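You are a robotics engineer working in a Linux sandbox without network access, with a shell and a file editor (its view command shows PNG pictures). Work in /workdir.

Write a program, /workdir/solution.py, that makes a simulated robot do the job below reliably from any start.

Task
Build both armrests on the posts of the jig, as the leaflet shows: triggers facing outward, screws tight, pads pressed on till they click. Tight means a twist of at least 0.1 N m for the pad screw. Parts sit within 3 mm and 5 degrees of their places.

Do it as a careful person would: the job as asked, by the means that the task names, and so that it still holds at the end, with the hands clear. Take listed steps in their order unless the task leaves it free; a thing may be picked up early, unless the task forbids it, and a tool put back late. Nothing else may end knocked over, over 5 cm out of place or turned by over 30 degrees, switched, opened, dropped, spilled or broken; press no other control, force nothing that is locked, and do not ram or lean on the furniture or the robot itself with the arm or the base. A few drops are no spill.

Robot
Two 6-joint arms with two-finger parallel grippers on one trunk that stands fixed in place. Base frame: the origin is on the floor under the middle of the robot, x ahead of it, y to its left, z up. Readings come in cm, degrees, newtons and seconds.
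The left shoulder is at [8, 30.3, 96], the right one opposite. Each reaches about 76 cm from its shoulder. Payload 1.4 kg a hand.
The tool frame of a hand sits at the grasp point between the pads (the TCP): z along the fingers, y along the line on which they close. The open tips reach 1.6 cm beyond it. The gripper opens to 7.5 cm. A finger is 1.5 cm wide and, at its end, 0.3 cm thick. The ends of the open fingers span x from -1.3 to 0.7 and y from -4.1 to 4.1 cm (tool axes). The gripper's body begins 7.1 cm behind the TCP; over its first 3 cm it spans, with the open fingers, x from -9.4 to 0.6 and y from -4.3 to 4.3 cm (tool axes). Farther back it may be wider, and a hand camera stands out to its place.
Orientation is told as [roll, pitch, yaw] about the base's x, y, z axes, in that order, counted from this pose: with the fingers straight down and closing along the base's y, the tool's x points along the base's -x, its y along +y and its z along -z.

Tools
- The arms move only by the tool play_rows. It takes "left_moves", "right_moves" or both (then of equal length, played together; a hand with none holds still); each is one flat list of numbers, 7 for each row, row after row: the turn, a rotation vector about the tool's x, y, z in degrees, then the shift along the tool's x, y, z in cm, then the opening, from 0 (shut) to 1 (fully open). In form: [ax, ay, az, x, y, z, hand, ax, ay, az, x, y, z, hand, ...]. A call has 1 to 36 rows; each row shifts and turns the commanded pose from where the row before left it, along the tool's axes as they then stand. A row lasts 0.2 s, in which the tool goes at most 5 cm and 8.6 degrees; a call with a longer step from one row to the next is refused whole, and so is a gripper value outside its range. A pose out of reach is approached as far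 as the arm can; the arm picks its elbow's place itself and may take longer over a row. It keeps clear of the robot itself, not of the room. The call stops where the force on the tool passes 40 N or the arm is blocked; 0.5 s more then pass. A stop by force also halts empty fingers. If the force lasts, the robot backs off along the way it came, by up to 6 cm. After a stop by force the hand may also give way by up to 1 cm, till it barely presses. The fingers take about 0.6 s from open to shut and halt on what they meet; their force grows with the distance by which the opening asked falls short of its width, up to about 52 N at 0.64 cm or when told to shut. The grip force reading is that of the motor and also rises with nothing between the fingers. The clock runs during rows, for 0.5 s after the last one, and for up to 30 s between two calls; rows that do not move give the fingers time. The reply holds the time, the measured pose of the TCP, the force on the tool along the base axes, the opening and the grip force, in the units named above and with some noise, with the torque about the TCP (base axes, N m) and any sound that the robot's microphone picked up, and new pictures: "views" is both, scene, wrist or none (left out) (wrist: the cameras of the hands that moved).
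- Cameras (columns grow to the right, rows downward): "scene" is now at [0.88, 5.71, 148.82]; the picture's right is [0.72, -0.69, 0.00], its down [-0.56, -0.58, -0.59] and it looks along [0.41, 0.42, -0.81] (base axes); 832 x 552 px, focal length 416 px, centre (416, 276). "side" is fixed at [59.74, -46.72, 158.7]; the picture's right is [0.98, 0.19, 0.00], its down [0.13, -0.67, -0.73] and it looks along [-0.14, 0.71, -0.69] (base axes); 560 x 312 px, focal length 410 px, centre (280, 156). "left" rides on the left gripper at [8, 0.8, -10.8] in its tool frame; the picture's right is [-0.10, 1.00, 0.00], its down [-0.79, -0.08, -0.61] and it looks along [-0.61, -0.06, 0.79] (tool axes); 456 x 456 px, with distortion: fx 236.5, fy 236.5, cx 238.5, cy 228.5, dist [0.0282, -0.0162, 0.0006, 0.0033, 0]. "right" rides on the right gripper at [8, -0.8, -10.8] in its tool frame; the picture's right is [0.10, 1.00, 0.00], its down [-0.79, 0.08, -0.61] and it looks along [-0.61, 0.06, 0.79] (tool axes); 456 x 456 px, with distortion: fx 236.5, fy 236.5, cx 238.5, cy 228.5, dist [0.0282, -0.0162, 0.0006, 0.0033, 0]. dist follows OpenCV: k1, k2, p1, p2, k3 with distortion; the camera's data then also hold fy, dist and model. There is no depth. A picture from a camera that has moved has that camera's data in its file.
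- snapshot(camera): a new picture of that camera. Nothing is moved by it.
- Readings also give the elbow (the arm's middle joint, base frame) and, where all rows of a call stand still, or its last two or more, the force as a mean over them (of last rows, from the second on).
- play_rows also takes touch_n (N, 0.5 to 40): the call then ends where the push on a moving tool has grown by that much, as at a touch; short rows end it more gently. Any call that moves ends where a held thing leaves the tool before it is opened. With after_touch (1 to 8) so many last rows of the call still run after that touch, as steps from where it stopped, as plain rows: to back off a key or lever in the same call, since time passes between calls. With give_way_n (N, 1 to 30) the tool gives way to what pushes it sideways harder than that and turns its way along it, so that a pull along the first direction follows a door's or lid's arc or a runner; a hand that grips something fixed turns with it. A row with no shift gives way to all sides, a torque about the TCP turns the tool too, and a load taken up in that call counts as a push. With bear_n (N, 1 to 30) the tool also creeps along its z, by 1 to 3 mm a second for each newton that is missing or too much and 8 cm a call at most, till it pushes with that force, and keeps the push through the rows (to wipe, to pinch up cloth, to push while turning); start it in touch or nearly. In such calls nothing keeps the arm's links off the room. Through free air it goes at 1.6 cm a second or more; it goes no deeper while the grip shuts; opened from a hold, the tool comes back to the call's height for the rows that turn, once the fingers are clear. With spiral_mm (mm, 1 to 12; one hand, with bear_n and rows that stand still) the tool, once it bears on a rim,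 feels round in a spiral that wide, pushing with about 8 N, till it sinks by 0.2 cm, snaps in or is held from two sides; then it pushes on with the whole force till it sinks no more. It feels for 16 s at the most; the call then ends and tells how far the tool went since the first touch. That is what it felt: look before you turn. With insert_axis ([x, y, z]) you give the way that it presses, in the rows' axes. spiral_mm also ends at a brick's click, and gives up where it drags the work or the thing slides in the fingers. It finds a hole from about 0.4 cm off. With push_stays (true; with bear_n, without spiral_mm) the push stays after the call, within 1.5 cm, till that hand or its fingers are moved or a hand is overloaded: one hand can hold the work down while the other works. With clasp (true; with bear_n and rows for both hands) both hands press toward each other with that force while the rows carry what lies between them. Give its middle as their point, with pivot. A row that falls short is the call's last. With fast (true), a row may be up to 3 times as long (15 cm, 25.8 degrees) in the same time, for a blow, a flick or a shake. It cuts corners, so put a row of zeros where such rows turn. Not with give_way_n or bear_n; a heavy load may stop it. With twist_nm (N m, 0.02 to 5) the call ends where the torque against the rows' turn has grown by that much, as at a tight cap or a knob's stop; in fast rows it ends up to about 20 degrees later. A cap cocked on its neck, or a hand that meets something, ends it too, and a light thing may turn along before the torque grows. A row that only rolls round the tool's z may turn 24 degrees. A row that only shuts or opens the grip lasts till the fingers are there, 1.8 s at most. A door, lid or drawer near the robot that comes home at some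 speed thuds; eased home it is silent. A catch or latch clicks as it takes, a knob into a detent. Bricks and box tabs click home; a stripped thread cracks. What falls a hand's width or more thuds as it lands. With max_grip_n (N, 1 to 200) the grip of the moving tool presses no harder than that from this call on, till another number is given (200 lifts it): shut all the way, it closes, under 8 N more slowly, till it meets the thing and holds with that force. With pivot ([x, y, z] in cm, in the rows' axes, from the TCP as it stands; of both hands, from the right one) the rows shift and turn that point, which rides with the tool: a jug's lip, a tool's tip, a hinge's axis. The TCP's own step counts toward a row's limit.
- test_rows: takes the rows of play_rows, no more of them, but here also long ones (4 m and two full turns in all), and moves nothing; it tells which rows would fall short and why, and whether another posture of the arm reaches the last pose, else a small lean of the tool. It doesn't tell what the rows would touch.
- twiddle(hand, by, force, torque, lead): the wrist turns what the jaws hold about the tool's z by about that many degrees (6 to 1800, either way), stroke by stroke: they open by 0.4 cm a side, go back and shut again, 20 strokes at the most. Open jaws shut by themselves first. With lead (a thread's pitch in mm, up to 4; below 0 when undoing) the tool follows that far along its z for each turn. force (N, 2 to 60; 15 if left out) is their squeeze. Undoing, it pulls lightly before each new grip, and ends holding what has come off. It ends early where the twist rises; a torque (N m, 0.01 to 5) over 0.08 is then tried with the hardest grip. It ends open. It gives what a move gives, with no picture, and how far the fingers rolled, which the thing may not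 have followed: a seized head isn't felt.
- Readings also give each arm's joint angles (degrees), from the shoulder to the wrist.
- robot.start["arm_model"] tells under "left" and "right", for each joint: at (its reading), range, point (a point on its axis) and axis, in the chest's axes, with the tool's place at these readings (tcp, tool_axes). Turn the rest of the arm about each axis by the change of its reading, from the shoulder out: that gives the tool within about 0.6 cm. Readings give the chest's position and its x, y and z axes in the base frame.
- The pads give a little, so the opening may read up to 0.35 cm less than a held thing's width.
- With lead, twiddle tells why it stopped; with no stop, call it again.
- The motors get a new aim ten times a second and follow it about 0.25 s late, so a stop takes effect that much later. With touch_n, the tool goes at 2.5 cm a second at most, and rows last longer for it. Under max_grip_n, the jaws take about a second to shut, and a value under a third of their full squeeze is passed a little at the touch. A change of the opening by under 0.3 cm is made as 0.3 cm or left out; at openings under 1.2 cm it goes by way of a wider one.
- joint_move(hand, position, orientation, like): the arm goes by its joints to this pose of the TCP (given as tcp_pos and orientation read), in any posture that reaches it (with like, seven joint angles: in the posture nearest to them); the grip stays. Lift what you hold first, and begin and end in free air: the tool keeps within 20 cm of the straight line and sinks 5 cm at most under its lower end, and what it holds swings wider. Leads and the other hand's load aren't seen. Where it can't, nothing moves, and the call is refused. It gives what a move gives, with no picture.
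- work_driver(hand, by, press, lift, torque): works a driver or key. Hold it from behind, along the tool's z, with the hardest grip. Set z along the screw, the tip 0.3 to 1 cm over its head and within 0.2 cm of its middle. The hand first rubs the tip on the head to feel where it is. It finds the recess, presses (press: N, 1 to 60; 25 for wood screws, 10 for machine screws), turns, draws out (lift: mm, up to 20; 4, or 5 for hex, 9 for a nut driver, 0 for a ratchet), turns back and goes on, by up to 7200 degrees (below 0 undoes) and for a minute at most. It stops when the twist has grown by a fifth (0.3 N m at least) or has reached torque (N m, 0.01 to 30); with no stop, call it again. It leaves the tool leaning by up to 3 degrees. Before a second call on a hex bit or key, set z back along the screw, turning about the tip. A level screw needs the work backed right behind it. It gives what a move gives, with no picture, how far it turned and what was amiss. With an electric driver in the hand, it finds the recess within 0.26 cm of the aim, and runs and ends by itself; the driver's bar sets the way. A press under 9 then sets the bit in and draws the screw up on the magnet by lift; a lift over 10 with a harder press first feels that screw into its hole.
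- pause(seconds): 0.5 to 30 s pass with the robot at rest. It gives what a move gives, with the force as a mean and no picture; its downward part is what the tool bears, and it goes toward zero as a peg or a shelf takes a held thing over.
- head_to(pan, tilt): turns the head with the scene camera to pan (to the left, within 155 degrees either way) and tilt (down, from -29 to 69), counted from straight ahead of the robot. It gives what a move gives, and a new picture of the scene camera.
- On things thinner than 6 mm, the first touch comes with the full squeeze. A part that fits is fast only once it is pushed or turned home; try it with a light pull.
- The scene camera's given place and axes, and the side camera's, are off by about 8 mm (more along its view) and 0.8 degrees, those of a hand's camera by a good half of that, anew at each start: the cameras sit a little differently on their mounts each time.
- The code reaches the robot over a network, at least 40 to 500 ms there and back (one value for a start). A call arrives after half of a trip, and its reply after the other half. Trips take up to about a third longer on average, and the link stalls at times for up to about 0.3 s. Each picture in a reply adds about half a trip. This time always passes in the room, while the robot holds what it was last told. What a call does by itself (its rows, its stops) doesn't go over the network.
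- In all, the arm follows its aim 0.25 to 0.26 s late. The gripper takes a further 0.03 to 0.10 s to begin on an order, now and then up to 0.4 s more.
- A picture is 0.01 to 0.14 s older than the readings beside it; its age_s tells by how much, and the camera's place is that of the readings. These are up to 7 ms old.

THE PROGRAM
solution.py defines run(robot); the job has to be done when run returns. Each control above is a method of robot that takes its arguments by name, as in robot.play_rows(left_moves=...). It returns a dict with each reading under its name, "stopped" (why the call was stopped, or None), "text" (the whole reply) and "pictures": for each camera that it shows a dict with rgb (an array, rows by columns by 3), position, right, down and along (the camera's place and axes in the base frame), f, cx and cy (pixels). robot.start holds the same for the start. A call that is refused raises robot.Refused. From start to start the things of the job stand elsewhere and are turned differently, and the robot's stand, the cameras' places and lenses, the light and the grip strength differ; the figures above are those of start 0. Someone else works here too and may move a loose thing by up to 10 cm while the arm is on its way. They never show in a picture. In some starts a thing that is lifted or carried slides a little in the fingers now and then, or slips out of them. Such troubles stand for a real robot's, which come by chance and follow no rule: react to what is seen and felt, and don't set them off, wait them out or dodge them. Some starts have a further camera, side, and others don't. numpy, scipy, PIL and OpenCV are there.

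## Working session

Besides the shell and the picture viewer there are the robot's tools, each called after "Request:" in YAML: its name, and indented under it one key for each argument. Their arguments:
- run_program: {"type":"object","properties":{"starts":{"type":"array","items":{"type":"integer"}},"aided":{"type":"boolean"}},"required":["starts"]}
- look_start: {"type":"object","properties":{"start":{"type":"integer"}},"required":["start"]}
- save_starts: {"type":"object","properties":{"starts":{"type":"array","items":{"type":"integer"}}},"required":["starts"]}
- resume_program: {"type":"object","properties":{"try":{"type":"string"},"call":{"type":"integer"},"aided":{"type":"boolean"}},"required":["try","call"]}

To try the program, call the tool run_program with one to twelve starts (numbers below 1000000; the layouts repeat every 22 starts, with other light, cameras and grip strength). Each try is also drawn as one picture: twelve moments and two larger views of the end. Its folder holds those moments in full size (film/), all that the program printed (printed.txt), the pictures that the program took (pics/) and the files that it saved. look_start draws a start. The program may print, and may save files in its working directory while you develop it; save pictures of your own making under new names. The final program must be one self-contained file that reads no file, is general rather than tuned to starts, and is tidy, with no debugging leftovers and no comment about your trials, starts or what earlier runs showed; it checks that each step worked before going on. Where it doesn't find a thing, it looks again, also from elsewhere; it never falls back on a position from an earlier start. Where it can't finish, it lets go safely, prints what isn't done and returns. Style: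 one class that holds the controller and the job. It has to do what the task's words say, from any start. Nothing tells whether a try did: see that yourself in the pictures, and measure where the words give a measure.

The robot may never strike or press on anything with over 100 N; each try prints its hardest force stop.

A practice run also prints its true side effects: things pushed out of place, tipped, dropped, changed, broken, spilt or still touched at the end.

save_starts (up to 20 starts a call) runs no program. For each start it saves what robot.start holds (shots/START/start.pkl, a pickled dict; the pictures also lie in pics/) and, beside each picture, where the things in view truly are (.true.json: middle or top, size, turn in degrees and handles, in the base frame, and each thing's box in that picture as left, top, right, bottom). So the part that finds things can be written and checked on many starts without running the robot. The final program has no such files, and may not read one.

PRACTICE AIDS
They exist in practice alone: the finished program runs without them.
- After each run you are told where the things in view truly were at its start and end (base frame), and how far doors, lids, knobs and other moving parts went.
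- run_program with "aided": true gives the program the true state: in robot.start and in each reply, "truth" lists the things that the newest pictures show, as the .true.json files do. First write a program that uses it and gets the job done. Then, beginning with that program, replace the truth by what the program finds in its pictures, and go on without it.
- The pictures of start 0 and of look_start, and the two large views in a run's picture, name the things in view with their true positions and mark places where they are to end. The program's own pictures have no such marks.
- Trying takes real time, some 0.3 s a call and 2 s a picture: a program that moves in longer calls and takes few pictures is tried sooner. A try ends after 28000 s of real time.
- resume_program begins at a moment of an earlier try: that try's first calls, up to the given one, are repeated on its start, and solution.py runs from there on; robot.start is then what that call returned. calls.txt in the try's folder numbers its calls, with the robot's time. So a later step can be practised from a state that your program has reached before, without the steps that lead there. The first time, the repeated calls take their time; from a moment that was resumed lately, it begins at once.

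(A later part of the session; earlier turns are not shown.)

```bash
cd /workdir && cat src/b3_vision.py; cat src/e_plan.py
```

```text
# ---------------------------------------------------------------- fitting models to pictures

def body(kind, pose, parent=None, sigma=None):
    """Something with a pose, given in its parent's frame; sigma says how far a fit may shift and turn it."""
    return Record(kind=kind, pose=pose, usual=pose, parent=parent, sigma=sigma, step=np.zeros(6), loose=False, sure=False, tries=0)


def world(item):
    pose = item.pose @ from_step(item.step) if item.step.any() else item.pose
    return pose if item.parent is None else world(item.parent) @ pose


def lineage(item):
    return [] if item is None else [item] + lineage(item.parent)


def finger_bodies(hand, opening):
    return [body(kind, np.diag([1, side, 1, 1]) @ shift(y=opening / 2), hand) for kind in ('finger', 'finger base') for side in (1, -1)]


def picture_pose(picture):
    u, _, vt = np.linalg.svd(np.array([picture['right'], picture['down'], picture['along']], float).T)
    pose = shift(*picture['position'])
    pose[:3, :3] = u @ vt
    return pose


def against_mat(rgb):
    """Logarithms of red by green, blue by green and green, counted from the colour of the mat."""
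    red, green, blue = np.moveaxis(np.log(rgb + 8), 2, 0)
    colour = np.dstack([red - green, blue - green, green])
    some = colour[::4, ::4].reshape(-1, 3)
    some = some[(abs(some - [-0.15, -0.15, 5]) < [0.27, 0.22, 0.9]).all(1)]
    if len(some) < 50:
        return colour - np.float32([-0.17, -0.15, 5])
    some = some[some[:, 0] < np.percentile(some[:, 0], 4) + 0.11]
    return colour - np.median(some[abs(some[:, 0] - np.percentile(some[:, 0], 35)) < 0.03], axis=0)


def make_view(picture, camera, robot_parts):
    rgb = cv2.GaussianBlur(picture['rgb'].astype(np.float32), (0, 0), 0.6)
    grey = rgb.mean(2, keepdims=True)
    tint = (rgb[..., 0] - rgb[..., 1]) / (rgb[..., 0] + rgb[..., 1] + 25)
    return Record(rgb=rgb, image=2.5 * (rgb - grey) + 0.58 * grey, tint=tint, colour=against_mat(rgb),
                  camera=camera, robot_parts=robot_parts,
                  focal=np.array([picture['f'], picture.get('fy', picture['f'])]),
                  centre=np.array([picture['cx'], picture['cy']]), dist=np.array(picture.get('dist', np.zeros(5))))


def distort(view, xy):
    k, x, y = view.dist, xy[..., 0], xy[..., 1]
    r = np.minimum(x * x + y * y, 2.5)
    gain = 1 + r * (k[0] + r * (k[1] + r * k[4]))
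    return np.stack([x * gain + 2 * k[2] * x * y + k[3] * (r + 2 * x * x), y * gain + k[2] * (r + 2 * y * y) + 2 * k[3] * x * y], -1)


def pixels(view, points):
    """Pixels of points that are given in the camera's frame."""
    return distort(view, points[..., :2] / np.maximum(points[..., 2:], 1e-3)) * view.focal + view.centre


def project(view, points):
    return pixels(view, apply(inv(world(view.camera)), points))


def on_plane(view, uv, height):
    """Where the rays through pixels meet a level plane."""
    xy = seen = (np.asarray(uv, float) - view.centre) / view.focal
    for _ in range(4):
        xy = xy + seen - distort(view, xy)
    eye = world(view.camera)
    rays = xy @ eye[:3, :2].T + eye[:3, 2]
    return eye[:3, 3] + rays * (height - eye[2, 3]) / np.minimum(rays[..., 2:], -1e-3)


def hidden(points, eye, blockers):
    """Which points a solid piece hides from the eye; blockers are pairs of a body and a margin."""
    blocked = np.zeros(len(points), bool)
    for item, margin in blockers:
        frame = inv(world(item))
        start = apply(frame, points)
        ray = apply(frame, eye) - start
        length = norm(ray)
        ray /= length[:, None]
        for part in MODELS[item.kind]:
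            if part.planes is not None:
                along = np.clip(((part.centre - start) * ray).sum(1), 0, length)
                near = np.nonzero(~blocked & (norm(start + ray * along[:, None] - part.centre) < part.radius + 0.3))[0]
                if len(near):
                    rate = ray[near] @ part.planes[:, :3].T + 1e-9
                    meet = (margin - part.planes[:, 3] - start[near] @ part.planes[:, :3].T) / rate
                    enter = np.where(rate < 0, meet, 0).max(1)
                    leave = np.where(rate > 0, meet, np.inf).min(1)
                    blocked[near] = (leave > np.maximum(enter, 0.1)) & (enter < length[near])
    return blocked


def outline_points(view, item, others):
    """Points along the visible outlines of a body's pieces, with the outward normals in the picture."""
    eye, pose = world(view.camera), world(item)
    local = inv(eye) @ pose
    points, normals, sources, shadows = [np.zeros((0, 3))], [np.zeros((0, 2))], [np.zeros((0, 4))], []
    for index, part in enumerate(MODELS[item.kind]):
        corners = apply(local, part.points)
        if not part.outline or corners[:, 2].min() < 1.5:
            continue
        flat_corners = corners[:, :2] / corners[:, 2:] * view.focal
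        ring = cv2.convexHull(flat_corners.astype(np.float32), returnPoints=False)[:, 0]
        ring = np.r_[ring, ring[0]]
        sides = np.diff(flat_corners[ring], axis=0)
        if part.outline == 'rim':
            shadows.append((index, flat_corners[ring[:-1]], unit(sides)[:, ::-1] * [1, -1]))
        ends = np.r_[0, np.cumsum(norm(sides))]
        if ends[-1] < 12:
            continue
        count = int(np.clip(ends[-1] / 3, 8, 6 * np.sqrt(ends[-1])))
        at = (np.arange(count) + 0.5) * ends[-1] / count
        before, k, after = (np.searchsorted(ends, (at + d) % ends[-1], 'right') - 1 for d in (-1.2, 0, 1.2))
        smooth = (unit(sides[before]) * unit(sides[after])).sum(1) > 0.55
        share = ((at - ends[k]) / (ends[k + 1] - ends[k]))[:, None]
        points.append((part.points[ring[k]] * (1 - share) + part.points[ring[k + 1]] * share)[smooth])
        normals.append((unit(sides[k])[:, ::-1] * [1, -1])[smooth])
        sources.append(np.c_[np.full(count, index), ring[k], ring[k + 1], share][smooth])
    points, normals, sources = map(np.vstack, (points, normals, sources))
    seen = apply(local, points)
    uv = pixels(view, seen)
    keep = (uv > 2).all(1) & (uv < np.array(view.rgb.shape[1::-1]) - 3).all(1)
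    outside = seen[:, :2] / seen[:, 2:] * view.focal + normals
    for _, corners, outward in shadows:
        keep &= ~np.isin(sources[:, 0], [index for index, *_ in shadows]) | (((outside[:, None] - corners) * outward).sum(2).max(1) > 0)
    blockers = [(other, -0.04) for other in others] + [(part, -0.04 if part is item else 0.1) for part in view.robot_parts]
    keep[keep] = ~hidden(apply(pose, points[keep]), eye[:3, 3], blockers)
    return points[keep], normals[keep], uv[keep], sources[keep]


def edge_profiles(image, uv, normals, reach):
    """Edge strength along each normal, in steps of half a pixel from -reach to reach."""
    offsets = np.arange(-2 * reach - 1, 2 * reach + 2) / 2
    lines = uv[:, None] + normals[:, None] * offsets[:, None]
    across = normals[:, None, ::-1] * [1, -1]
    colours = sum(cv2.remap(image, (lines + side * across).astype(np.float32), None, cv2.INTER_LINEAR,
                            borderMode=cv2.BORDER_REPLICATE) for side in (-0.8, 0, 0.8)) / 3
    change = colours[:, 2:] - colours[:, :-2]
    return 4 * abs(change) if image.ndim == 2 else norm(change) / (colours.mean((1, 2))[:, None] + 30)


def edge_strength(view, item, uv, normals, reach):
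    """Shiny things go by their tint where they lie on the mat, and elsewhere by their outermost edge."""
    if item.kind not in SHINY:
        return edge_profiles(view.image, uv, normals, reach)
    if world(item)[2, 3] < TABLE + 0.62 and item.loose:
        return edge_profiles(view.tint, uv, normals, reach)
    wide = edge_profiles(view.image, uv, normals, reach + 3)
    peaks = np.where((wide >= np.roll(wide, 1, 1)) & (wide >= np.roll(wide, -1, 1)), wide, 0)
    outer = np.max([np.roll(peaks, -k, 1) for k in range(3, 7)], 0)
    return (wide * np.where(outer > np.maximum(0.05, 0.3 * wide), 0.15, 1))[:, 6:-6]


def find_edges(view, item, uv, normals, reach, slide):
    """Offsets along the normals to the nearest clear edges, and their weights. Slide lets the outline move as a whole first."""
    strength = edge_strength(view, item, uv, normals, reach + slide)
    offsets = np.arange(strength.shape[1]) / 2 - reach - slide
    clear = np.minimum(strength, 0.08 + 0.15 * strength)
    rows, expected = np.arange(len(uv)), np.zeros(len(uv))
    if slide:
        moves = np.array([m for m in itertools.product(np.arange(-slide, slide + 0.5), repeat=2) if np.hypot(*m) <= slide])
        scores = clear[rows, np.rint(2 * (moves @ normals.T + reach + slide)).astype(int)].mean(1)
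        expected = normals @ moves[(scores * (1 - 0.1 * norm(moves) / slide)).argmax()]
    peak = (strength[:, 1:-1] >= strength[:, :-2]) & (strength[:, 1:-1] >= strength[:, 2:])
    distance = (offsets[1:-1] - expected[:, None]) / reach
    score = peak * clear[:, 1:-1] * np.exp(-1.4 * distance ** 2) * (abs(distance) <= 1)
    k = score.argmax(1) + 1
    a, b, c = strength[rows, k - 1], strength[rows, k], strength[rows, k + 1]
    found = offsets[k] + 0.5 * np.clip((a - c) / (2 * (a - 2 * b + c) - 1e-9), -0.5, 0.5)
    return found, np.where(score.max(1) > 0, np.clip((b - 0.02) / 0.08, 0, 1), 0)


def edge_slopes(view, spots, normals):
    """For points on an outline, how many pixels it moves along its normal for each cm that the point moves."""
    eye = world(view.camera)
    seen = apply(inv(eye), spots)
    return np.c_[normals, -(normals * seen[:, :2]).sum(1) / seen[:, 2]] * view.focal[0] / seen[:, 2:] @ eye[:3, :3].T


def information(view, item, others):
    """How well a view tells the shifts and turns of a body, along the body's own axes."""
    points, normals, _, _ = outline_points(view, item, others)
    slopes = edge_slopes(view, apply(world(item), points), normals) @ world(item)[:3, :3]
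    jacobian = np.c_[slopes, np.radians(np.cross(points, slopes))]
    jacobian -= jacobian.sum(0) / (len(points) + 6)
    return jacobian.T @ jacobian / (0.4 + len(points) / 100)


def step_slopes(view, item, points, normals, free):
    """For points on a body's outline, how many pixels it moves along its normal with each step of the free bodies."""
    spots = apply(world(item), points)
    slope, columns = edge_slopes(view, spots, normals), [np.zeros((len(spots), 0))]
    for b in free:
        sign, frame = (b in lineage(item)) - (b in lineage(view.camera)), world(b)
        columns += [sign * slope @ frame[:3, :3], sign * np.radians(np.cross(spots - frame[:3, 3], slope)) @ frame[:3, :3]]
    return np.hstack(columns)


def search(sightings, others, free, spread=2.0, reach=16, count=120):
    """Let the outlines snap to edges from many first guesses at the free bodies' steps, and keep the best outcome."""
    sigma, slopes, profiles, shares = np.concatenate([b.sigma for b in free]), [], [], []
    for view, item in sightings:
        points, normals, uv, _ = outline_points(view, item, others)
        if len(uv):
            slopes.append(step_slopes(view, item, points, normals, free) * sigma)
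            profiles.append(edge_strength(view, item, uv, normals, reach))
            shares.append(np.full(len(uv), 1 / np.sqrt(1 + len(uv) / 50)))
    if not slopes:
        return
    slopes, strength, shares = np.vstack(slopes), np.vstack(profiles), np.concatenate(shares)
    peaks = (strength >= np.roll(strength, 1, 1)) * (strength >= np.roll(strength, -1, 1)) * np.clip((strength - 0.02) / 0.08, 0, 0.85 + strength)
    offsets, rows = np.arange(strength.shape[1]) / 2 - reach, np.arange(len(slopes))
    steps = np.random.default_rng(0).normal(size=(count, len(sigma))) * np.linspace(0, 1.5 * spread, count)[:, None]
    for width in (5, 4, 3, 2, 2, 1.5, 1.5):
        lures = peaks[:, None] * np.float32(np.exp(-1.4 * ((offsets - offsets[:, None]) / width) ** 2))
        at = np.rint(2 * (steps @ slopes.T + reach)).astype(int).clip(0, len(offsets) - 1)
        found, weights = offsets[lures.argmax(2)[rows, at]], lures.max(2)[rows, at] * shares
        scores = weights.sum(1) - 5 * np.log(1 + (steps ** 2).sum(1) / 5)
        weighted = slopes.T * weights[:, None]
        steps = np.linalg.solve(weighted @ slopes + np.eye(len(sigma)) / spread, weighted @ found[..., None])[..., 0]
    for b, step in zip(free, (steps[scores.argmax()] * sigma).reshape(-1, 6)):
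        b.step = b.step + step


def fit(sightings, others, reaches=(4, 3, 2, 2), slide=0):
    """Move the free bodies till the outlines of each (view, body) pair lie on edges. Leaves each one's covariance.

    Returns for each pair how many outline points are in view and the share of them that lies on an edge."""
    free = []
    for view, item in sightings:
        free += [b for b in lineage(view.camera) + lineage(item) if b.sigma is not None and b not in free]
    prior = np.concatenate([np.broadcast_to(b.sigma, 6) for b in free] + [np.zeros(0)]) ** -2.0
    for stage, reach in enumerate(reaches):
        measured = []
        for view, item in sightings:
            points, normals, uv, _ = outline_points(view, item, others)
            found, weights = find_edges(view, item, uv, normals, reach, slide * (stage == 0)) if len(uv) else (np.zeros(0),) * 2
            measured.append((points, normals, (uv * normals).sum(1) + found, weights))
        for repeat in range(3):
            normal_matrix = np.diag(prior)
            pull = prior * np.concatenate([b.step for b in free] + [np.zeros(0)])
            results = []
            for (view, item), (points, normals, targets, weights) in zip(sightings, measured):
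                miss = (project(view, apply(world(item), points)) * normals).sum(1) - targets
                jacobian = step_slopes(view, item, points, normals, free)
                scale = 0.25 * reach + (slide if stage == repeat == 0 else 0)
                w = weights / (1 + (miss / scale) ** 2) / 0.6 ** 2
                # Blur and glare widen or narrow a whole outline a little; that says nothing of its distance.
                swell = w @ jacobian / (w.sum() + 0.25 ** -2)
                normal_matrix += jacobian.T @ (jacobian * w[:, None]) - np.outer(w @ jacobian, swell)
                pull += jacobian.T @ (w * miss) - swell * (w @ miss)
                results.append((len(miss), ((abs(miss) < 1) * (weights > 0.15)).sum() / max(len(miss), 1)))
            covariance = np.linalg.inv(normal_matrix)
            for k, (b, change) in enumerate(zip(free, (covariance @ pull).reshape(-1, 6))):
                b.step = b.step - change
                b.covariance = covariance[6 * k:6 * k + 6, 6 * k:6 * k + 6]
    return np.array(results)


def overall(results):
    """Of the outline points of several sightings together, the share that lies on edges."""
    return results[:, 0] @ results[:, 1] / max(results[:, 0].sum(), 1)


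def accept(item):
    """Take a fitted step over into a body's pose."""
    item.pose, item.step = item.pose @ from_step(item.step), np.zeros(6)


    # ------------------------------------------------------------ choosing grasps

    def grasp_costs(self, arm, thing, tools, openings, rise):
        """The cost of each tool pose at a thing, to be reached from rise above; infinite where it is impossible."""
        low, high = inverse(arm, tools), inverse(arm, shift(z=rise) @ tools)
        room = np.minimum(joint_room(low), joint_room(high))
        costs = np.full(room.shape, np.inf)
        gaps = partial(self.clearance, arm, ignore=[thing], table=False, load=False, partner=False, sweep=rise)
        for opening in np.unique(openings):
            chosen = np.argwhere((room > 0) & (np.asarray(openings) == opening))
            for k in range(0, len(chosen), 150):
                at = tuple(chosen[k:k + 150].T)
                gap = gaps(low[at], opening)
                bare, tight = gap.copy(), abs(gap + 0.18) <= 0.3
                if tight.any():
                    bare[tight] = gaps(low[at][tight], opening, spare=0.6)
                tips = apply(tools[at], FINGER[:, :3])[..., 2].min(-1) - TABLE
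                tilt = np.degrees(np.arccos(-tools[at][:, 2, 2]))
                cost = (0.08 * np.maximum(12 - room[at], 0) + 1.5 * np.maximum(0.9 - gap, 0) + 8 * np.maximum(0.12 - gap, 0)
                        + 0.04 * np.maximum(62 - high[at][:, 2], 0) + 0.02 * np.maximum(tilt - 25, 0) + 0.003 * abs(low[at][:, 5]))
                costs[at] = np.where((bare > 0.12) & (tips > 0.03), cost, np.inf)
        return costs

    def pick_costs(self, thing, grasps):
        """The cost of taking a thing from where it lies, for each arm (rows) and grasp (columns)."""
        tools = thing.pose @ np.array([grasp.approach for grasp in grasps])
        level = np.where(abs(tools[:, 2, 1]) < 0.2, [grasp.cost for grasp in grasps], np.inf)
        return np.array([level + self.grasp_costs(arm, thing, tools, [grasp.opening for grasp in grasps], 3.5) for arm in self.arms.values()])

    def put_costs(self, arm, thing, poses, grasps, rise, release=False):
        """The cost of holding a thing at each pose (rows) with each grasp (columns)."""
        tools = shift(z=[release * grasp.release for grasp in grasps]) @ (np.array(poses)[:, None] @ [grasp.pose for grasp in grasps])
        return self.grasp_costs(arm, thing, tools, [grasp.width + 0.9 for grasp in grasps], rise)

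    def best_pose(self, arm, poses, rise):
        """The index of the pose to which the arm best brings what it holds."""
        costs = self.put_costs(arm, arm.held, poses, [grasp(inv(arm.grip), arm.width)], rise)[:, 0]
        if not np.isfinite(costs.min()):
            raise Trouble('the %s cannot be brought to a place' % arm.held.kind)
        return costs.argmin()

    def staging_poses(self, thing, rest=None):
        """Poses on free parts of the table where a thing can be put down to be gripped anew."""
        rest = RESTS[thing.kind][0][0] if rest is None else rest
        yaws = np.arange(0, 360, 15 if thing.kind == 'screw' else 30)
        spheres, boxes = box_beads(BOXES[thing.kind]), self.obstacles([thing])
        spots = []
        for x, y in itertools.product(np.arange(-32, -4, 4), np.arange(-28, 29, 4)):
            spot = apply(self.jig.pose, [x, y, 0])
            poses = flat(spot[0], spot[1], yaws) @ rest
            gaps = box_gap(place_beads(poses, spheres), *boxes)
            if spot[0] > 26 and (x < -16 or abs(y) > 20) and gaps.max() > 2.5:
                spots.append((min(gaps.mean(), 6), spot, poses[gaps > 2.5]))
        chosen = []
        for _, spot, poses in sorted(spots, key=first, reverse=True):
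            if all(norm(spot - taken) > 7 for taken, _ in chosen):
                chosen.append((spot, poses))
        if not chosen:
            raise Trouble('there is no room to put a %s down' % thing.kind)
        return np.concatenate([poses for _, poses in chosen])

    def choose_move(self, thing, seats, direct=True):
        """The first carry of the cheapest way to one of the seats, or for a fallen part onto its feet.

        Returns the arm, the grasp, and the seat or a pose on the table; None if no grasp serves."""
        grasps, arms, rest = GRASPS[thing.kind], list(self.arms.values()), None
        targets, rise = [seat.host.pose @ seat.offset for seat in seats], PARTS[thing.kind].entry + 1.5
        if has_fallen(thing):
            grasps = [grasp for grasp in TURNING_GRASPS[thing.kind] if abs(thing.pose[2] @ grasp.pose[:, 1]) < 0.2]
            targets, rise = [pose for rest in righted(thing) for pose in self.staging_poses(thing, rest)], 3.5
            rest, seats, direct = shift(*-top_of(thing)[:2], -TABLE) @ thing.pose, [], True
        pairs = list(itertools.product(arms, grasps))

        def table(poses, *rise):
            return np.hstack([self.put_costs(arm, thing, poses, grasps, *rise) for arm in arms])

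        picks, puts = self.pick_costs(thing, grasps).ravel(), 2 * table(targets, rise, True)
        whim = min(0.6 * self.setbacks, 2)
        picks += self.random.uniform(0, whim, len(picks)) + self.random.uniform(0, whim ** 2, len(arms)).repeat(len(grasps))
        options = picks + puts + (0 if direct else np.inf)
        if not options.min() < puts.min() + 3:
            stages = self.staging_poses(thing, rest)
            staged = table(stages, 3.5)
            again = staged + [grasp.cost for _, grasp in pairs]
            onward = (again + puts.min(0)).min(1)
            onward = np.minimum(onward, 3 + (again + (staged + onward[:, None]).min(0)).min(1))
            if picks.min() > 1.2 and not has_fallen(thing):
                rough = list(twisted_grasps(thing))
                costs = self.pick_costs(thing, rough)
                best = [np.unravel_index(k, costs.shape) for k in np.argsort(costs.ravel())[:12]]
                pairs += [(arms[a], rough[g]) for a, g in best]
                picks = np.r_[picks, [costs[at] + 0.5 for at in best]]
                staged = np.hstack([staged] + [self.put_costs(arms[a], thing, stages, [rough[g]], 3.5) for a, g in best])
                options = np.pad(options, ((0, 0), (0, len(best))), constant_values=np.inf)
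            options = np.vstack([options, picks + staged + onward[:, None] + 3])
            targets += list(stages)
        if not np.isfinite(options.min()):
            return None
        row, column = np.unravel_index(options.argmin(), options.shape)
        return Record(arm=pairs[column][0], grasp=pairs[column][1], target=targets[row],
                      seat=seats[row] if row < len(seats) else None, cost=options.min())

    def ease_of_pick(self, thing):
        """The cost of the best grasp that gets a part off the table."""
        return self.pick_costs(thing, TURNING_GRASPS[thing.kind] if has_fallen(thing) else list(twisted_grasps(thing))).min()

    def choose_stroke(self, thing, means, reach, margin):
        """How to rake a part that no grasp gets at into the open: the arm, the first pose, the way, and where the part should end.

        means finds the first pose of a stroke, and the room that it leaves."""
        pose, boxes, spheres, options = thing.pose, self.obstacles([thing]), box_beads(BOXES[thing.kind]), []
        for spot, way, poses in strokes(thing, margin):
            if from_shoulder(np.array([spot, spot + way])).max() < reach and box_gap(np.r_[spot, 0][None], *boxes) > 0.3:
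                gaps = box_gap(place_beads(poses, spheres), *boxes)
                if gaps.min() > min(gaps[0], 0.5) - 0.1 and norm((poses[-1] - poses[0])[:3, 3]) > 0.5:
                    remote = from_shoulder(apply(poses[-1], spheres[:, :3])).min()
                    options.append((self.random.uniform(0, 8) + max(remote, 58), remote, spot, way, poses[-1]))
        ranked, found = [], []
        for _, remote, spot, way, thing.pose in sorted(options, key=first)[:150]:
            cost = min(self.ease_of_pick(thing), 7 + 0.5 * max(remote - 60, 0))
            ranked.append((cost + 0.15 * norm(way) + self.random.uniform(0, 0.3 * thing.tries), spot, way, thing.pose))
        thing.pose = pose
        for cost, spot, way, outcome in sorted(ranked, key=first):
            if len(found) < 12:
                for arm in self.arms.values():
                    gap, start = means(arm, thing, spot, way)
                    if gap > 0.03:
                        found.append((cost - 5 * gap, arm, start, way, outcome))
        if not found:
            raise Trouble('no hand gets at the %s' % thing.kind)
        return min(found, key=first)[1:]

    def poke(self, arm, thing, spot, way):
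        """The pose in which the shut fingertips come down on a spot and go along a way with the most room; returns the room too."""
        outward = np.degrees(np.arctan2(spot[1] - 30 * arm.side, spot[0] - 6))
        lowest, highest = np.array([[outward - 70, 0, -130, -0.35], [outward + 70, 80, 130, 0.35]])
        guesses = self.random.uniform(lowest, highest, (6000, 4))
        for spread in (0.06, 0.04, 0.03, 0.02, 0.01, 0.01):
            heading, tilt, roll, aside = guesses.T
            tools = rot(Z, heading) @ rot(Y, -tilt) @ FINGERS_DOWN @ rot(Z, roll) @ shift(*np.negative(FINGER_ENDS))
            spots = spot + np.outer(aside, np.cross(unit(way), [0, 0, 1]))
            spots[:, 2] -= apply(tools, list(itertools.product((0.65, -0.45), (0.3, -0.3), [1.55])))[..., 2].min(-1)
            tools = shift(*spots.T) @ tools
            q = inverse(arm, shift(*np.array([[0, 0, 3], [0, 0, 0], way / 2, way, way + [0, 0, 3]]).T) @ tools[:, None])
            room = joint_room(q).min(1)
            chosen = np.nonzero(room > 0)[0][:300]
            if not len(chosen):
                return 0, None
            gaps = partial(self.clearance, arm, opening=0, partner=False, spare=0.4)
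            gap = np.min([gaps(q[chosen, k], ignore=[thing] * (k > 1)) for k in range(5)], 0)
            merits = np.minimum(gap, 0.4) + 0.01 * np.minimum(room[chosen], 10) - 0.002 * tilt[chosen] - 0.1 * abs(aside[chosen])
            best = guesses[chosen[np.argsort(-merits)[:10]]]
            guesses = np.vstack([best, *self.random.normal(best, spread * (highest - lowest), (15, *best.shape))]).clip(lowest, highest)
        return min(gap[merits.argmax()], 0.4), tools[chosen[merits.argmax()]]

    def hook(self, arm, thing, spot, way):
        """The pose in which the driver's bit comes down on a spot and goes along a way most easily; returns the room too."""
        outward, grasps = np.degrees(np.arctan2(spot[1] - 30 * arm.side, spot[0] - 6)), GRASPS['driver'][::2]
        poses = np.array([shift(*spot[:2], TABLE + 1.2) @ rot(Z, outward + turn) @ rot(Y, -lean) for turn in (-20, 0, 20) for lean in (5, 15, 25)])
        paths = shift(*np.outer(way, [0, 0.5, 1])) @ poses[:, None]
        costs = self.put_costs(arm, self.driver, paths.reshape(-1, 4, 4), grasps, 3.5).reshape(len(poses), -1, len(grasps)).max(1)
        costs = (costs + self.put_costs(arm, self.driver, [self.driver.pose], grasps, 7.5)).min(1)
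        gaps = box_gap(place_beads(paths, box_beads(BOXES['driver'])), *self.obstacles([thing, self.driver])).min(1)
        best = np.argmax(np.minimum(gaps, 0.4) - 0.1 * costs)
        return min(gaps[best], 0.4) - 0.1 * costs[best], poses[best]
```

```bash
cd /workdir && cat > t101.py <<'E'
from sp import *
run='091_start117';L=readlog(run)
for n in (84,142,143,171,200):
    while not L[n][2].get('pictures'): n-=1
    print(n,L[n][0],list(L[n][2]['pictures']))
    for t in L[n][2].get('truth',[]):
        if t['name'] in('arm column','height trigger'): print('  ',t)
E
python3 t101.py; du -sh runs/09*; df -h . | tail -1; grep -n "MOVE\|stock" runs/091_start117/notes.txt | head -20 | cut -c1-220
```

```text
84 play_rows ['left']
   {'name': 'arm column', 'centre': [45.8, 10.3, 78.2], 'size': [3.8, 9.6, 8.4], 'yaw': -106.0, 'tilt': 0, 'foot_top_z': [74.0, 82.4]}
   {'name': 'height trigger', 'centre': [33.4, 2.4, 74.8], 'size': [4.9, 2.4, 1.6], 'yaw': -93.0, 'tilt': 0, 'foot_top_z': [74.0, 75.5]}
   {'name': 'arm column', 'centre': [48.7, -23.8, 78.2], 'size': [3.8, 9.6, 8.4], 'yaw': -83.0, 'tilt': 0, 'foot_top_z': [74.0, 82.4]}
   {'name': 'height trigger', 'centre': [29.5, -31.9, 74.8], 'size': [4.9, 2.4, 1.6], 'yaw': -118.0, 'tilt': 0, 'foot_top_z': [74.0, 75.5]}
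142 play_rows ['left']
   {'name': 'arm column', 'centre': [45.8, 10.3, 78.2], 'size': [3.8, 9.6, 8.4], 'yaw': -106.0, 'tilt': 0, 'foot_top_z': [74.0, 82.4]}
   {'name': 'height trigger', 'centre': [33.4, 2.4, 74.8], 'size': [4.9, 2.4, 1.6], 'yaw': -93.0, 'tilt': 0, 'foot_top_z': [74.0, 75.5]}
   {'name': 'arm column', 'centre': [55.6, -15.0, 81.7], 'size': [3.8, 9.6, 8.4], 'yaw': -90.0, 'tilt': 0, 'foot_top_z': [77.5, 85.9]}
   {'name': 'height trigger', 'centre': [29.5, -31.9, 74.8], 'size': [4.9, 2.4, 1.6], 'yaw': -118.0, 'tilt': 0, 'foot_top_z': [74.0, 75.5]}
143 play_rows ['left']
   {'name': 'arm column', 'centre': [45.8, 10.3, 78.2], 'size': [3.8, 9.6, 8.4], 'yaw': -106.0, 'tilt': 0, 'foot_top_z': [74.0, 82.4]}
   {'name': 'height trigger', 'centre': [33.4, 2.4, 74.8], 'size': [4.9, 2.4, 1.6], 'yaw': -93.0, 'tilt': 0, 'foot_top_z': [74.0, 75.5]}
   {'name': 'arm column', 'centre': [55.6, -15.0, 81.7], 'size': [3.8, 9.6, 8.4], 'yaw': -90.0, 'tilt': 0, 'foot_top_z': [77.5, 85.9]}
   {'name': 'height trigger', 'centre': [29.5, -31.9, 74.8], 'size': [4.9, 2.4, 1.6], 'yaw': -118.0, 'tilt': 0, 'foot_top_z': [74.0, 75.5]}
171 snapshot ['right']
   {'name': 'arm column', 'centre': [55.6, -1.1, 81.7], 'size': [3.8, 9.6, 8.4], 'yaw': -90.0, 'tilt': 0, 'foot_top_z': [77.5, 85.9]}
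   {'name': 'height trigger', 'centre': [33.4, 2.4, 74.8], 'size': [4.9, 2.4, 1.6], 'yaw': -93.0, 'tilt': 0, 'foot_top_z': [74.0, 75.5]}
   {'name': 'arm column', 'centre': [55.6, -15.0, 81.7], 'size': [3.8, 9.6, 8.4], 'yaw': -90.0, 'tilt': 0, 'foot_top_z': [77.5, 85.9]}
   {'name': 'height trigger', 'centre': [29.5, -31.9, 74.8], 'size': [4.9, 2.4, 1.6], 'yaw': -118.0, 'tilt': 0, 'foot_top_z': [74.0, 75.5]}
193 play_rows ['right']
   {'name': 'arm column', 'centre': [55.6, -1.1, 81.7], 'size': [3.8, 9.6, 8.4], 'yaw': -90.0, 'tilt': 0, 'foot_top_z': [77.5, 85.9]}
   {'name': 'height trigger', 'centre': [33.4, 2.4, 74.8], 'size': [4.9, 2.4, 1.6], 'yaw': -93.0, 'tilt': 0, 'foot_top_z': [74.0, 75.5]}
   {'name': 'arm column', 'centre': [55.6, -15.0, 81.7], 'size': [3.8, 9.6, 8.4], 'yaw': -90.0, 'tilt': 0, 'foot_top_z': [77.5, 85.9]}
   {'name': 'height trigger', 'centre': [36.0, -27.8, 74.8], 'size': [4.9, 2.4, 1.6], 'yaw': -92.0, 'tilt': 0, 'foot_top_z': [74.0, 75.5]}
771M	runs/090_start103
542M	runs/090_start104
788M	runs/090_start105
845M	runs/090_start106
890M	runs/090_start107
1.1G	runs/090_start108
840M	runs/090_start109
841M	runs/090_start110
750M	runs/090_start111
744M	runs/090_start112
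761M	runs/090_start113
756M	runs/090_start114
674M	runs/091_start115
892M	runs/091_start116
1.1G	runs/091_start117
720M	runs/091_start118
807M	runs/091_start119
1001M	runs/091_start120
709M	runs/091_start121
869M	runs/091_start122
856M	runs/091_start123
911M	runs/091_start124
892M	runs/091_start125
850M	runs/091_start126
/dev/vda        252G   38G   45G  46% /
14:33 stock [52 -6.84] [('pad', 53, 37, 0.76), ('pad', 57, -44, 0.62), ('col', 51, -23, 0.66), ('col', 47, 11, 0.62), ('pla', 57, 21, 0.76), ('pla', 56, -32, 0.63), ('tri', 31, -31, 0.64), ('tri', 35, 3, 0.71), ('scr', 3
15:36 stock [47 1.96] [('col', 47, 12, 0.59), ('tri', 35, 3, 0.67), ('spr', 47, 2, 0.54)]
16:37 stock [57 17] [('pla', 57, 21, 0.65), ('spr', 57, 12, 0.59)]
17:38 stock [33 26] [('scr', 33, 26, 0.58)]
18:39 stock [30 11] [('tri', 35, 3, 0.7), ('scr', 30, 12, 0.62)]
19:43 stock [66 -9.24] [('scr', 66, -9, 0.61)]
20:44 stock [67 -49] [('col', 61, -43, 0.5)]
21:46 stock [57 21] [('pla', 57, 21, 0.8), ('spr', 57, 12, 0.59)]
23:48 stock [56 -32] [('pla', 55, -32, 0.77)]
30:49 stock [66 -9.24] [('scr', 66, -9, 0.73)]
31:49 MOVE screw [66 -9.39] right 7.60 None True [22 75 39 38 111 35] [20 16 151 -0.34 57 -65]
36:52 stock [52 -6.84] [('pad', 53, 37, 0.75), ('pad', 57, -44, 0.34), ('col', 51, -23, 0.66), ('col', 47, 12, 0.59), ('pla', 57, 21, 0.8), ('pla', 55, -32, 0.77), ('tri', 31, -31, 0.64), ('tri', 35, 3, 0.7), ('scr', 30,
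37:56 stock [72 -12] [('scr', 72, -12, 0.61)]
38:59 stock [67 -49] []
39:61 stock [57 21] [('pla', 57, 21, 0.79), ('spr', 57, 12, 0.59)]
41:63 stock [55 -32] [('pla', 55, -32, 0.83)]
46:66 stock [72 -12] [('scr', 72, -12, 0.44)]
58:81 stock [68 -12] [('scr', 70, -11, 0.67)]
61:83 stock [52 -6.84] [('pad', 53, 37, 0.75), ('pad', 57, -44, 0.34), ('col', 47, 12, 0.59), ('col', 51, -23, 0.66), ('pla', 57, 21, 0.79), ('pla', 55, -32, 0.83), ('tri', 35, 3, 0.7), ('tri', 31, -31, 0.64), ('scr', 33
62:84 stock [37 4.65] [('col', 47, 12, 0.4), ('tri', 35, 3, 0.78), ('scr', 30, 12, 0.62)]
```

```bash
cd /workdir && cat src/b1_shapes.py
```

```text
# ---------------------------------------------------------------- what the arms must keep clear of

# Boxes (x0, x1, y0, y1, z0, z1) in the frame of each kind of thing.
BOXES = {
    'jig': [(-6, 6, -12.5, 12.5, 0, 1.5), (-4, 4, -1.2, 1.2, 0, 2.7), (-2.2, 2.2, -7.9, 7.9, 0, 2),
            (-1.8, 1.8, 6.1, 7.9, 0, 9.5), (-1.8, 1.8, -7.9, -6.1, 0, 9.5), (-14, -11, -8, 8, 0, 1.55)],
    'column': [(-1.6, 1.6, -2.5, 2.5, 0, 6), (-1.9, 1.9, -4.8, 4.8, 6, 8.4)],
    'trigger': [(-2.45, 2.45, -1.2, 1.2, 0, 1.55)],
    'spring': [(-0.55, 0.55, -0.55, 0.55, 0, 1.9)],
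    'plate': [(-2, 2, -7, 7, 0, 0.2), (-2, -1.75, -7, 7, 0, 1.1), (1.75, 2, -7, 7, 0, 1.1)],
    'screw': [(-0.5, 0.5, -0.5, 0.5, 0, 0.4), (-0.27, 0.27, -0.27, 0.27, -1.4, 0)],
    'pad': [(-2.8, 2.8, -10, 10, 0, 2.8)],
    'driver': [(-2.1, 2.1, -2.1, 2.1, 11.4, 22), (-3, 1.4, -1.4, 1.4, 8.6, 11.4), (-0.3, 0.3, -0.3, 0.3, 0, 8.6)],
    'holder': [(-3.3, 3.7, -13.7, 5.2, 0, 7.1), (-1.7, 1.7, -10.2, -6.8, 7.1, 19.8)],
    'block': [(-1, 1, -1, 1, -1, 1)],
}


# In the frame of the jig: where parts may lie; the wall, the next bench, and the strip and the slats of the next job.
WORKING_AREA = np.array([[-48, -50], [22, 56]])
SURROUNDINGS = [(27, 40, -100, 100, 0, 60), (-60, 40, 58, 100, 0, 24), (-14, 11, -47.4, -44.6, 0, 0.9), (-14.5, 14.5, -100, -49, 0, 2.9)]
STEPS = ['column', 'trigger', 'spring', 'plate', 'screw', 'pad']
FINGERTIPS, FINGER_ENDS = [0.1, 0, 1.1], [0.1, 0, 1.5]
PAD_HEIGHT, LEAFLET_WIDTH = 2.72, 42
SEARCH = [(0, 0)] * 4 + [(r * np.cos(a), r * np.sin(a)) for r, a in zip(0.04 * np.sqrt(np.arange(3, 13)), 2.4 * np.arange(10))]
NEARBY = [(0.3 * k ** 0.5 * np.cos(2.4 * k), 0.3 * k ** 0.5 * np.sin(2.4 * k)) for k in range(36)]
# How far a part may have swung (degrees) and slid down (cm) in the fingers, the likeliest first.
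SLIPS = sorted(itertools.product(range(-36, 37, 12), (0, 0.7, 1.4, 2.1)), key=lambda slip: abs(slip[0]) + 8 * slip[1])[:22]
# Long parts turn when they are pushed: half their width and length, the radius of their corners, and heights at which to push.
FOOTPRINTS = {'pad': (2.8, 10, 2.2, (1.0, 2.0)), 'plate': (2, 7, 0.3, (0.4,))}
STROKE_LENGTHS = (4, 7, 10, 13)
DRIVER_STOWED = shift(z=0.6)


def box_beads(boxes, spacing=1.2):
    points = []
    for box in np.reshape(boxes, (-1, 3, 2)):
        axes = [np.linspace(a, b, int(2 + (b - a) / spacing)) for a, b in box]
        grid = np.array(list(itertools.product(*axes)))
        points.append(grid[((grid == box[:, 0]) | (grid == box[:, 1])).sum(1) >= 2])
    points = np.vstack(points)
    return np.c_[points, np.zeros(len(points))]


def top_of(thing):
    """A point just over the middle of a part."""
    return np.r_[apply(thing.pose, PARTS[thing.kind].middle)[:2], place_beads(thing.pose, box_beads(BOXES[thing.kind]))[:, 2].max() + 0.1]


class Trouble(Exception):
    """A step did not work."""


SCREW_LYING = shift(z=0.48) @ rot(Y, 78)

# The ways in which a part can lie on the table, the usual one first, and the turn after which it looks the same.
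RESTS = {
    'column': [(np.eye(4), 180)],
    'trigger': [(np.eye(4), 180)],
    'spring': [(np.eye(4), 1)],
    'plate': [(np.eye(4), 180)],
    'screw': [(shift(x=0.4) @ SCREW_LYING, 360), (shift(z=0.44) @ rot(Y, 180), 1)],
    'pad': [(np.eye(4), 180)],
}

# The ways in which a part can lie once it has fallen over.
FALLEN = {
    'column': [(shift(-4.5, 0, 1.5) @ rot(Y, 86.3), 360), (shift(0, 4.6, 2.22) @ rot(X, 68.2), 360), (shift(z=8.4) @ rot(Y, 180), 180)],
    'spring': [(shift(-0.9, 0, 0.59) @ rot(Y, 90), 180)],
}


def has_fallen(thing):
    return thing.kind in FALLEN and thing.pose[2, 2] < 0.7


def astray(thing):
    """Whether a thing is a screw that lies loose in a mounted plate."""
    return thing.kind == 'screw' and thing.loose and thing.pose[2, 3] > TABLE + 5


def righted(thing):
    """The poses over a spot in which to let go of a fallen part, so that it is a step nearer to standing."""
    if thing.kind == 'spring':
        return [shift(z=0.15) @ rot(Y, lean) for lean in (-14, 14)]
    return [FALLEN['column'][0][0] if thing.pose[2, 2] < -0.5 else np.eye(4)]


def facts(count, middle, marks, entry, mouth=None, stand=0, aim=0.05, turn=1.2, rubs=(), play=0.3,
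          weight=0, squeeze=30, distance=19, steep=0.3):
    """What is known of a kind of part.

    marks: the points that must come to their places, the leading one first
    entry, mouth, stand: heights over its seat at which it can first touch, meets its hole, and comes to rest
    aim, turn: how truly it has to be held there (cm, degrees)
    rubs: the radii within which it is rubbed about if it misses its hole
    play: how far beside its place it may be seen once it is let go
    weight, squeeze: in newtons
    distance: from how far a hand's camera sees it best
    steep: the sine of the angle from above at which its seat should be watched"""
    mouth = mouth or entry
    return Record(**locals())


PARTS = {
    'column': facts(2, [0, 0, 5], [[0, 0, 0], [0, 0, 3]], 6.0, aim=0.07, weight=0.8, squeeze=200, distance=25),
    'trigger': facts(2, [0, 0, 0.7], [[-1.35, 0, 0], [-2.4, 0, 0], [0.5, 0, 0]], 1.62, aim=0.045, turn=0.8),
    'spring': facts(2, [0, 0, 0.9], [[0, 0, 0], [0, 0, 0.5]], 1.03, turn=5, rubs=(0.25, 0.35), squeeze=20),
    'plate': facts(2, [0, 0, 0.3], [[0, 0, 0.2], [0, 3.6, 0.2], [0, -3.6, 0.2]], 0.77, turn=0.5, weight=0.6, squeeze=40, distance=22),
    'screw': facts(4, [0, 0, -0.4], [[0, 0, -1.4], [0, 0, -0.8]], 1.4, 1.17, 0.68, turn=5, rubs=(0.33, 0.4, 0.5), play=0.5, distance=18, steep=0.65),
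    'pad': facts(2, [0, 0, 1.3], [[0, 0, 0], [0, 7, 0], [0, -7, 0]], 1.1, aim=0.04, turn=0.3, play=0.55, weight=1.0, squeeze=40, distance=28),
    'driver': facts(1, [0, 0, 15], [[0, 0, 0], [0, 0, 4]], 6.5, 6.1, aim=0.1, turn=3, weight=4.0, squeeze=200, distance=26),
    'bit': facts(0, [0, 0, 15], [[0, 0, 0], [0, 0, 4]], 0.93, stand=0.62, aim=0.06, turn=5, steep=0.5),
    'holder': facts(0, [0, 0, 7], [[0, 0, 7]], 0),
}

# Height of each part's seat over the foot of the column (of a column: over the table), and the turns in which it fits there.
SEATS = {'column': (3.5, [0]), 'trigger': (6.85, [0]), 'spring': (7.35, range(0, 360, 30)), 'plate': (8.4, [0, 180]),
         'screw': (8.6, range(0, 360, 10)), 'bit': (8.79, range(0, 360, 10)), 'pad': (0, [0, 180])}


def holes(post):
    """The places of the far and the near screw along the top of a post's column."""
    return -3.6 * post.side, 3.6 * post.side


def grasp(pose, width, cost=0.0, release=0.0, twists=(), approach=None):
    """A tool pose in the frame of a part.

    width: what the fingers meet
    release: how far over its seat they let go of the part
    twists: turns about the upright, in degrees, with which the fingers may also close; the part then turns into line
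    approach: the tool's pose at the pick, if the part is to be let go in another"""
    approach, opening, squeeze = pose if approach is None else approach, width + 0.9, None
    return Record(**locals())


def screw_grasp(heading, tilt):
    """The fingers take a screw near the top of its head, so that they stay clear of the plate when it stands in its hole."""
    head = apply(SCREW_LYING, [0, 0, 0.34])[0]
    return inv(SCREW_LYING) @ pinch(head + 0.1 * np.cos(np.radians(heading)) * np.sin(np.radians(tilt)), 0, 0.06, heading, tilt)


TILTS, STEEP_TILTS, ACROSS, ALL_ROUND = np.arange(-32, 51, 4.0), np.arange(-30, 66, 5.0), (90, -90), range(-180, 180, 15)

# Grasps with which a part can be put into its seat.
GRASPS = {
    'column': [grasp(pinch(0, y, 6.3, h, t), 3.8, 0.2 * (y * h > 0)) for y in (-2, 2) for h in ACROSS for t in TILTS],
    'trigger': [grasp(pinch(0, 0, 0.6, h, t), 4.9, release=1.15) for h in ACROSS for t in TILTS],
    'spring': [grasp(pinch(0, 0, 1.1, h, t), 1.2, release=0.4) for h in ALL_ROUND[::2] for t in TILTS[::2]],
    'plate': [grasp(pinch(0, y, 0.2, h, t), 4.0, 0.3 * abs(y)) for y in (-2, 0, 2) for h in ACROSS for t in TILTS],
    'screw': [grasp(screw_grasp(h, t), 0.95, release=0.78) for h in (0, 180) for t in np.arange(-48, 43, 3.0)],
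    'pad': [grasp(pinch(0, y, 0.8, h, t), 5.4, 0.3 * abs(y)) for y in (-3, 0, 3) for h in ACROSS for t in TILTS],
    'driver': [grasp(pinch(0, 0, 11.7, 0, t), 4.2) for t in np.arange(56, 89, 2.0)],
}

# Grasps that only bring a part from an awkward place or pose to a better one on the table.
ROUGH_GRASPS = {
    'column': [grasp(pinch(0, y, 6.3, h, t), 3.8, 0.1 * abs(y), twists=(0, -15, 15, -30, 30, -40, 40))
               for y in (-3.3, -2, 2, 3.3) for h in ACROSS for t in STEEP_TILTS],
    'trigger': [grasp(pinch(x, 0, 0.3, h, t), width, twists=(0, -15, 15, -30, 30))
                for x, h, width in ((-1.35, 0, 2.4), (-1.35, 180, 2.4), (0, 90, 4.9), (0, -90, 4.9)) for t in STEEP_TILTS],
    'spring': [grasp(pinch(0, 0, 0.7, 0, t), 1.2, twists=ALL_ROUND) for t in STEEP_TILTS],
    'plate': [grasp(pinch(0, y, 0.15, h, t), 4.0, 0.08 * abs(y), twists=(0, -15, 15, -25, 25, -35, 35))
              for y in (-6, -3, 0, 3, 6) for h in ACROSS for t in STEEP_TILTS],
    'screw': [grasp(inv(RESTS['screw'][0][0]) @ pinch(0.25, 0, 0.06, 0, t), 0.95, twists=ALL_ROUND) for t in STEEP_TILTS]
             + [grasp(inv(RESTS['screw'][0][0]) @ pinch(0, 0, 0.6, 0, t - 62), 0.5, twists=ALL_ROUND,
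                      approach=inv(RESTS['screw'][1][0]) @ pinch(0, 0, 0.95, 0, t)) for t in (38, 46, 54)],
    'pad': [grasp(pinch(0, y, 0.5, h, t), 5.4, 0.08 * abs(y), twists=(0, -12, 12, -22, 22))
            for y in (-7, -5, -2.5, 0, 2.5, 5, 7) for h in ACROSS for t in STEEP_TILTS],
}


def side_grasps(heights, depth, width, tilts):
    """Grasps that reach so deep beyond a part's upright axis."""
    return [grasp(shift(z=z) @ rot(Z, h) @ rot(Y, -t) @ FINGERS_DOWN @ shift(-0.1, 0, depth - 1.5), width)
            for z in heights for h in (0, 180) for t in tilts]


# Grasps for turning a fallen part back onto its feet.
TURNING_GRASPS = {
    'column': side_grasps([2], 0.4, 4.78, range(-260, -39, 5)) + side_grasps([3], 0.4, 4.78, range(-56, -43, 3)) + ROUGH_GRASPS['column'],
    'spring': side_grasps([0.9, 1.2], 0.05, 1.2, range(-180, 180, 4)),
}


def twisted_grasps(thing):
    """The rough grasps of a thing as it lies, each with all its twists."""
    for rough in ROUGH_GRASPS[thing.kind]:
        tool = thing.pose @ rough.approach
        tips = apply(tool, FINGERTIPS)
        if abs(tool[2, 1]) < 0.1 and tool[2, 2] < -0.3:
            for twist in rough.twists:
                angle, option = np.radians(abs(twist)), Record(**vars(rough))
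                option.approach = inv(thing.pose) @ shift(*tips) @ rot(Z, twist) @ shift(*-tips) @ tool
                if thing.kind in SHINY:
                    span, cost = rough.width + 0.9 * (thing.kind == 'screw') * np.sin(angle), 0.3 * np.sin(angle)
                else:
                    span, cost = min(rough.width / np.cos(angle) + 1.6 * np.tan(angle), FULL_OPENING - 0.9), 1.4 * angle
                if thing.kind == 'screw' and thing.pose[2, 2] > 0 and np.sin(angle) > 0.75:
                    # Pinched from end to end, a screw would shoot away: the fingers take the rim of its head.
                    option.pose = option.approach = inv(thing.pose) @ shift(z=0.44) @ thing.pose @ option.approach
                    option.squeeze, cost = 10, 0.7 + astray(thing)
                option.opening, option.cost = round(span + 0.9, 1), rough.cost + cost
                yield option


def shoved(kind, starts, ways):
    """The poses, counted from where it lies, that a long part goes through as a fingertip slides from each start along its way (x + iy)."""
    width, length, radius, _ = FOOTPRINTS[kind]
    spread = (width ** 2 + length ** 2) / 3.8
    place, turn, poses = np.zeros(len(starts), complex), np.zeros(len(starts)), []
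    for share in np.linspace(0, 1, 40):
        tip, way = (starts + share * ways - place) * np.exp(-1j * turn), ways * np.exp(-1j * turn)
        inward = tip.real.clip(radius - width, width - radius) + 1j * tip.imag.clip(radius - length, length - radius) - tip
        normal = np.exp(1j * np.angle(inward))
        sticking = way - 1j * tip * (tip.conj() * way).imag / (spread + abs(tip) ** 2)
        force = normal * np.exp(1j * np.angle(sticking / normal).clip(-0.38, 0.38))
        spin = (tip.conj() * force).imag / spread
        rate = np.maximum(radius + 0.4 - abs(inward), 0) / ((force + 1j * spin * tip) / normal).real
        place, turn = place + rate * force * np.exp(1j * turn), turn + rate * spin
        poses.append(flat(place.real, place.imag, np.degrees(turn), 0))
    return np.swapaxes(poses[::3], 0, 1)


def strokes(thing, margin):
    """Strokes that begin so far beside a part and move it: for each its first spot, its way, and the poses that the part goes through."""
    if thing.kind in FOOTPRINTS:
        width, length, _, heights = FOOTPRINTS[thing.kind]
        rim = [(side * (width + margin) + 1j * y, -side) for side in (1, -1) for y in np.linspace(1.5 - length, length - 1.5, 7)]
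        rim += [(x + 1j * end * (length + margin), -1j * end) for end in (1, -1) for x in (1.2 - width, 0, width - 1.2)]
        starts, ways = np.transpose([(start, inward * np.exp(1j * angle) * span)
                                     for (start, inward), angle, span in itertools.product(rim, np.linspace(-1, 1, 7), STROKE_LENGTHS)])
        for (start, way, poses), height in itertools.product(zip(starts, ways, shoved(thing.kind, starts, ways)), heights):
            yield apply(thing.pose, [start.real, start.imag, height]), thing.pose[:3, :2] @ [way.real, way.imag], thing.pose @ poses
    else:
        middle, points = top_of(thing), apply(thing.pose, box_beads(BOXES[thing.kind])[:, :3])
        for heading, span in itertools.product(ALL_ROUND, STROKE_LENGTHS):
            along = rot(Z, heading)[:3, 0]
            back = ((middle - points[points[:, 2] < TABLE + 1.5]) @ along).max() + 0.9 * margin
            poses = shift(*np.outer(along, np.linspace(0, span, 14))) @ thing.pose
            yield np.r_[(middle - back * along)[:2], TABLE + 0.4], (span + 0.5) * along, poses


def from_shoulder(points):
    """How far points lie from the nearer shoulder, seen from above."""
    return np.hypot(points[..., 0] - 6, abs(points[..., 1]) - 30)
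```

```bash
cd /workdir && cat > t102.py <<'E'
from hk import *
def stream(run):
    with open('runs/%s/log.pkl'%run,'rb') as f:
        while f.peek(1):
            e=pickle.load(f)
            yield from (e if isinstance(e,list) else [e])
if __name__=='__main__':
  os.makedirs('dirs',exist_ok=True)
  for run in sys.argv[1:]:
    F=sorted(glob.glob('runs/%s/state_[0-9]*.pkl'%run));out=[];cur=None;T=None
    for n,(c,k,d,A) in enumerate(stream(run)):
        for t in d.get('truth',[]):
            if 'jig' in t['name'] and T is None: T=flat(*t['centre'][:2],t['yaw']);jt=t
        G=[f for f in F if int(f[-8:-4])<n]
        if not G or not d.get('pictures') or not d.get('truth'): continue
        if G[-1]!=cur: cur=G[-1];D=load(cur);D.robot=R0
        D.reply=d
        for h,a in D.arms.items(): a.read,a.slack,a.base,a.width,a.offset=[A[h][k] for k in('read','slack','base','width','offset')]
        if any(A[h]['held'] for h in A): continue
        for h in d['pictures']:
            if h not in D.arms: continue
            v=None
            for t in d['truth']:
                kind=KIND.get(t['name'])
                if kind not in('column','trigger') or t['tilt']>1: continue
                mounted=t['foot_top_z'][0]>75
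                if mounted and (kind=='trigger' or D.lacking('trigger')<2): continue
                mine=[x for x in D.things if x.kind==kind and norm(x.pose[:2,3]-t['centre'][:2])<4 and abs((yaw_of(x.pose)-t['yaw']+90)%180-90)<12 and (x.pose[2,3]>76)==mounted]
                if not mine: continue
                m=mine[0];pose=m.pose if abs((yaw_of(m.pose)-t['yaw']+180)%360-180)<90 else m.pose@rot(Z,180)
                v=v or D.views(D.arms[h])[0];v.hand.sigma=None
                others=[x for x in D.things if x is not m]
                top=apply(pose,[[0,0,8.5 if kind=='column' else 1.6]]);eye=world(v.camera)[:3,3]
                if not in_view(v,top,others,0.1)[0] or norm(top[0]-eye)>45: continue
                part=resting(kind,pose);seen,share=fit([(v,part)],others+[part],(6,5,4,3,2,2),8)[0]
                if seen>10 and share>0.6:
                    pic=d['pictures'][h]
                    out.append(dict(run=run,n=n,kind=kind,mounted=mounted,pose=world(part),camera=world(v.camera),pic=pic,share=share,agree=pose is m.pose,
                       parts=[(p.kind,world(p)) for p in v.robot_parts],others=[(x.kind,x.pose) for x in others if x.kind!='block']))
        if D.lacking('trigger')==0: break
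    pickle.dump(out,open('dirs/%s.pkl'%run,'wb'));print(run,len(out),sum(o['kind']=='column' for o in out),sum(not o['agree'] for o in out),flush=True)
E
(python3 t102.py $(ls runs | grep ^090) > /tmp/a.txt 2>&1 &) ; time python3 t102.py $(ls runs | grep ^091); cat /tmp/a.txt
```

```text
091_start115 21 13 0
091_start116 21 10 0
091_start117 35 9 2
091_start118 20 11 0
091_start119 25 14 0
091_start120 42 33 0
091_start121 16 11 0
091_start122 27 12 0
091_start123 24 12 0
091_start124 29 16 0
091_start125 24 17 0
091_start126 23 14 0
090_start103 22 16 0
090_start104 49 15 0
090_start105 22 14 0
090_start106 23 15 0
090_start107 24 15 0
090_start108 18 9 0
090_start109 23 11 0
090_start110 20 11 0
090_start111 20 13 0
090_start112 18 7 0
090_start113 22 13 0
real	0m17.197s
user	0m14.568s
sys	0m1.205s
```

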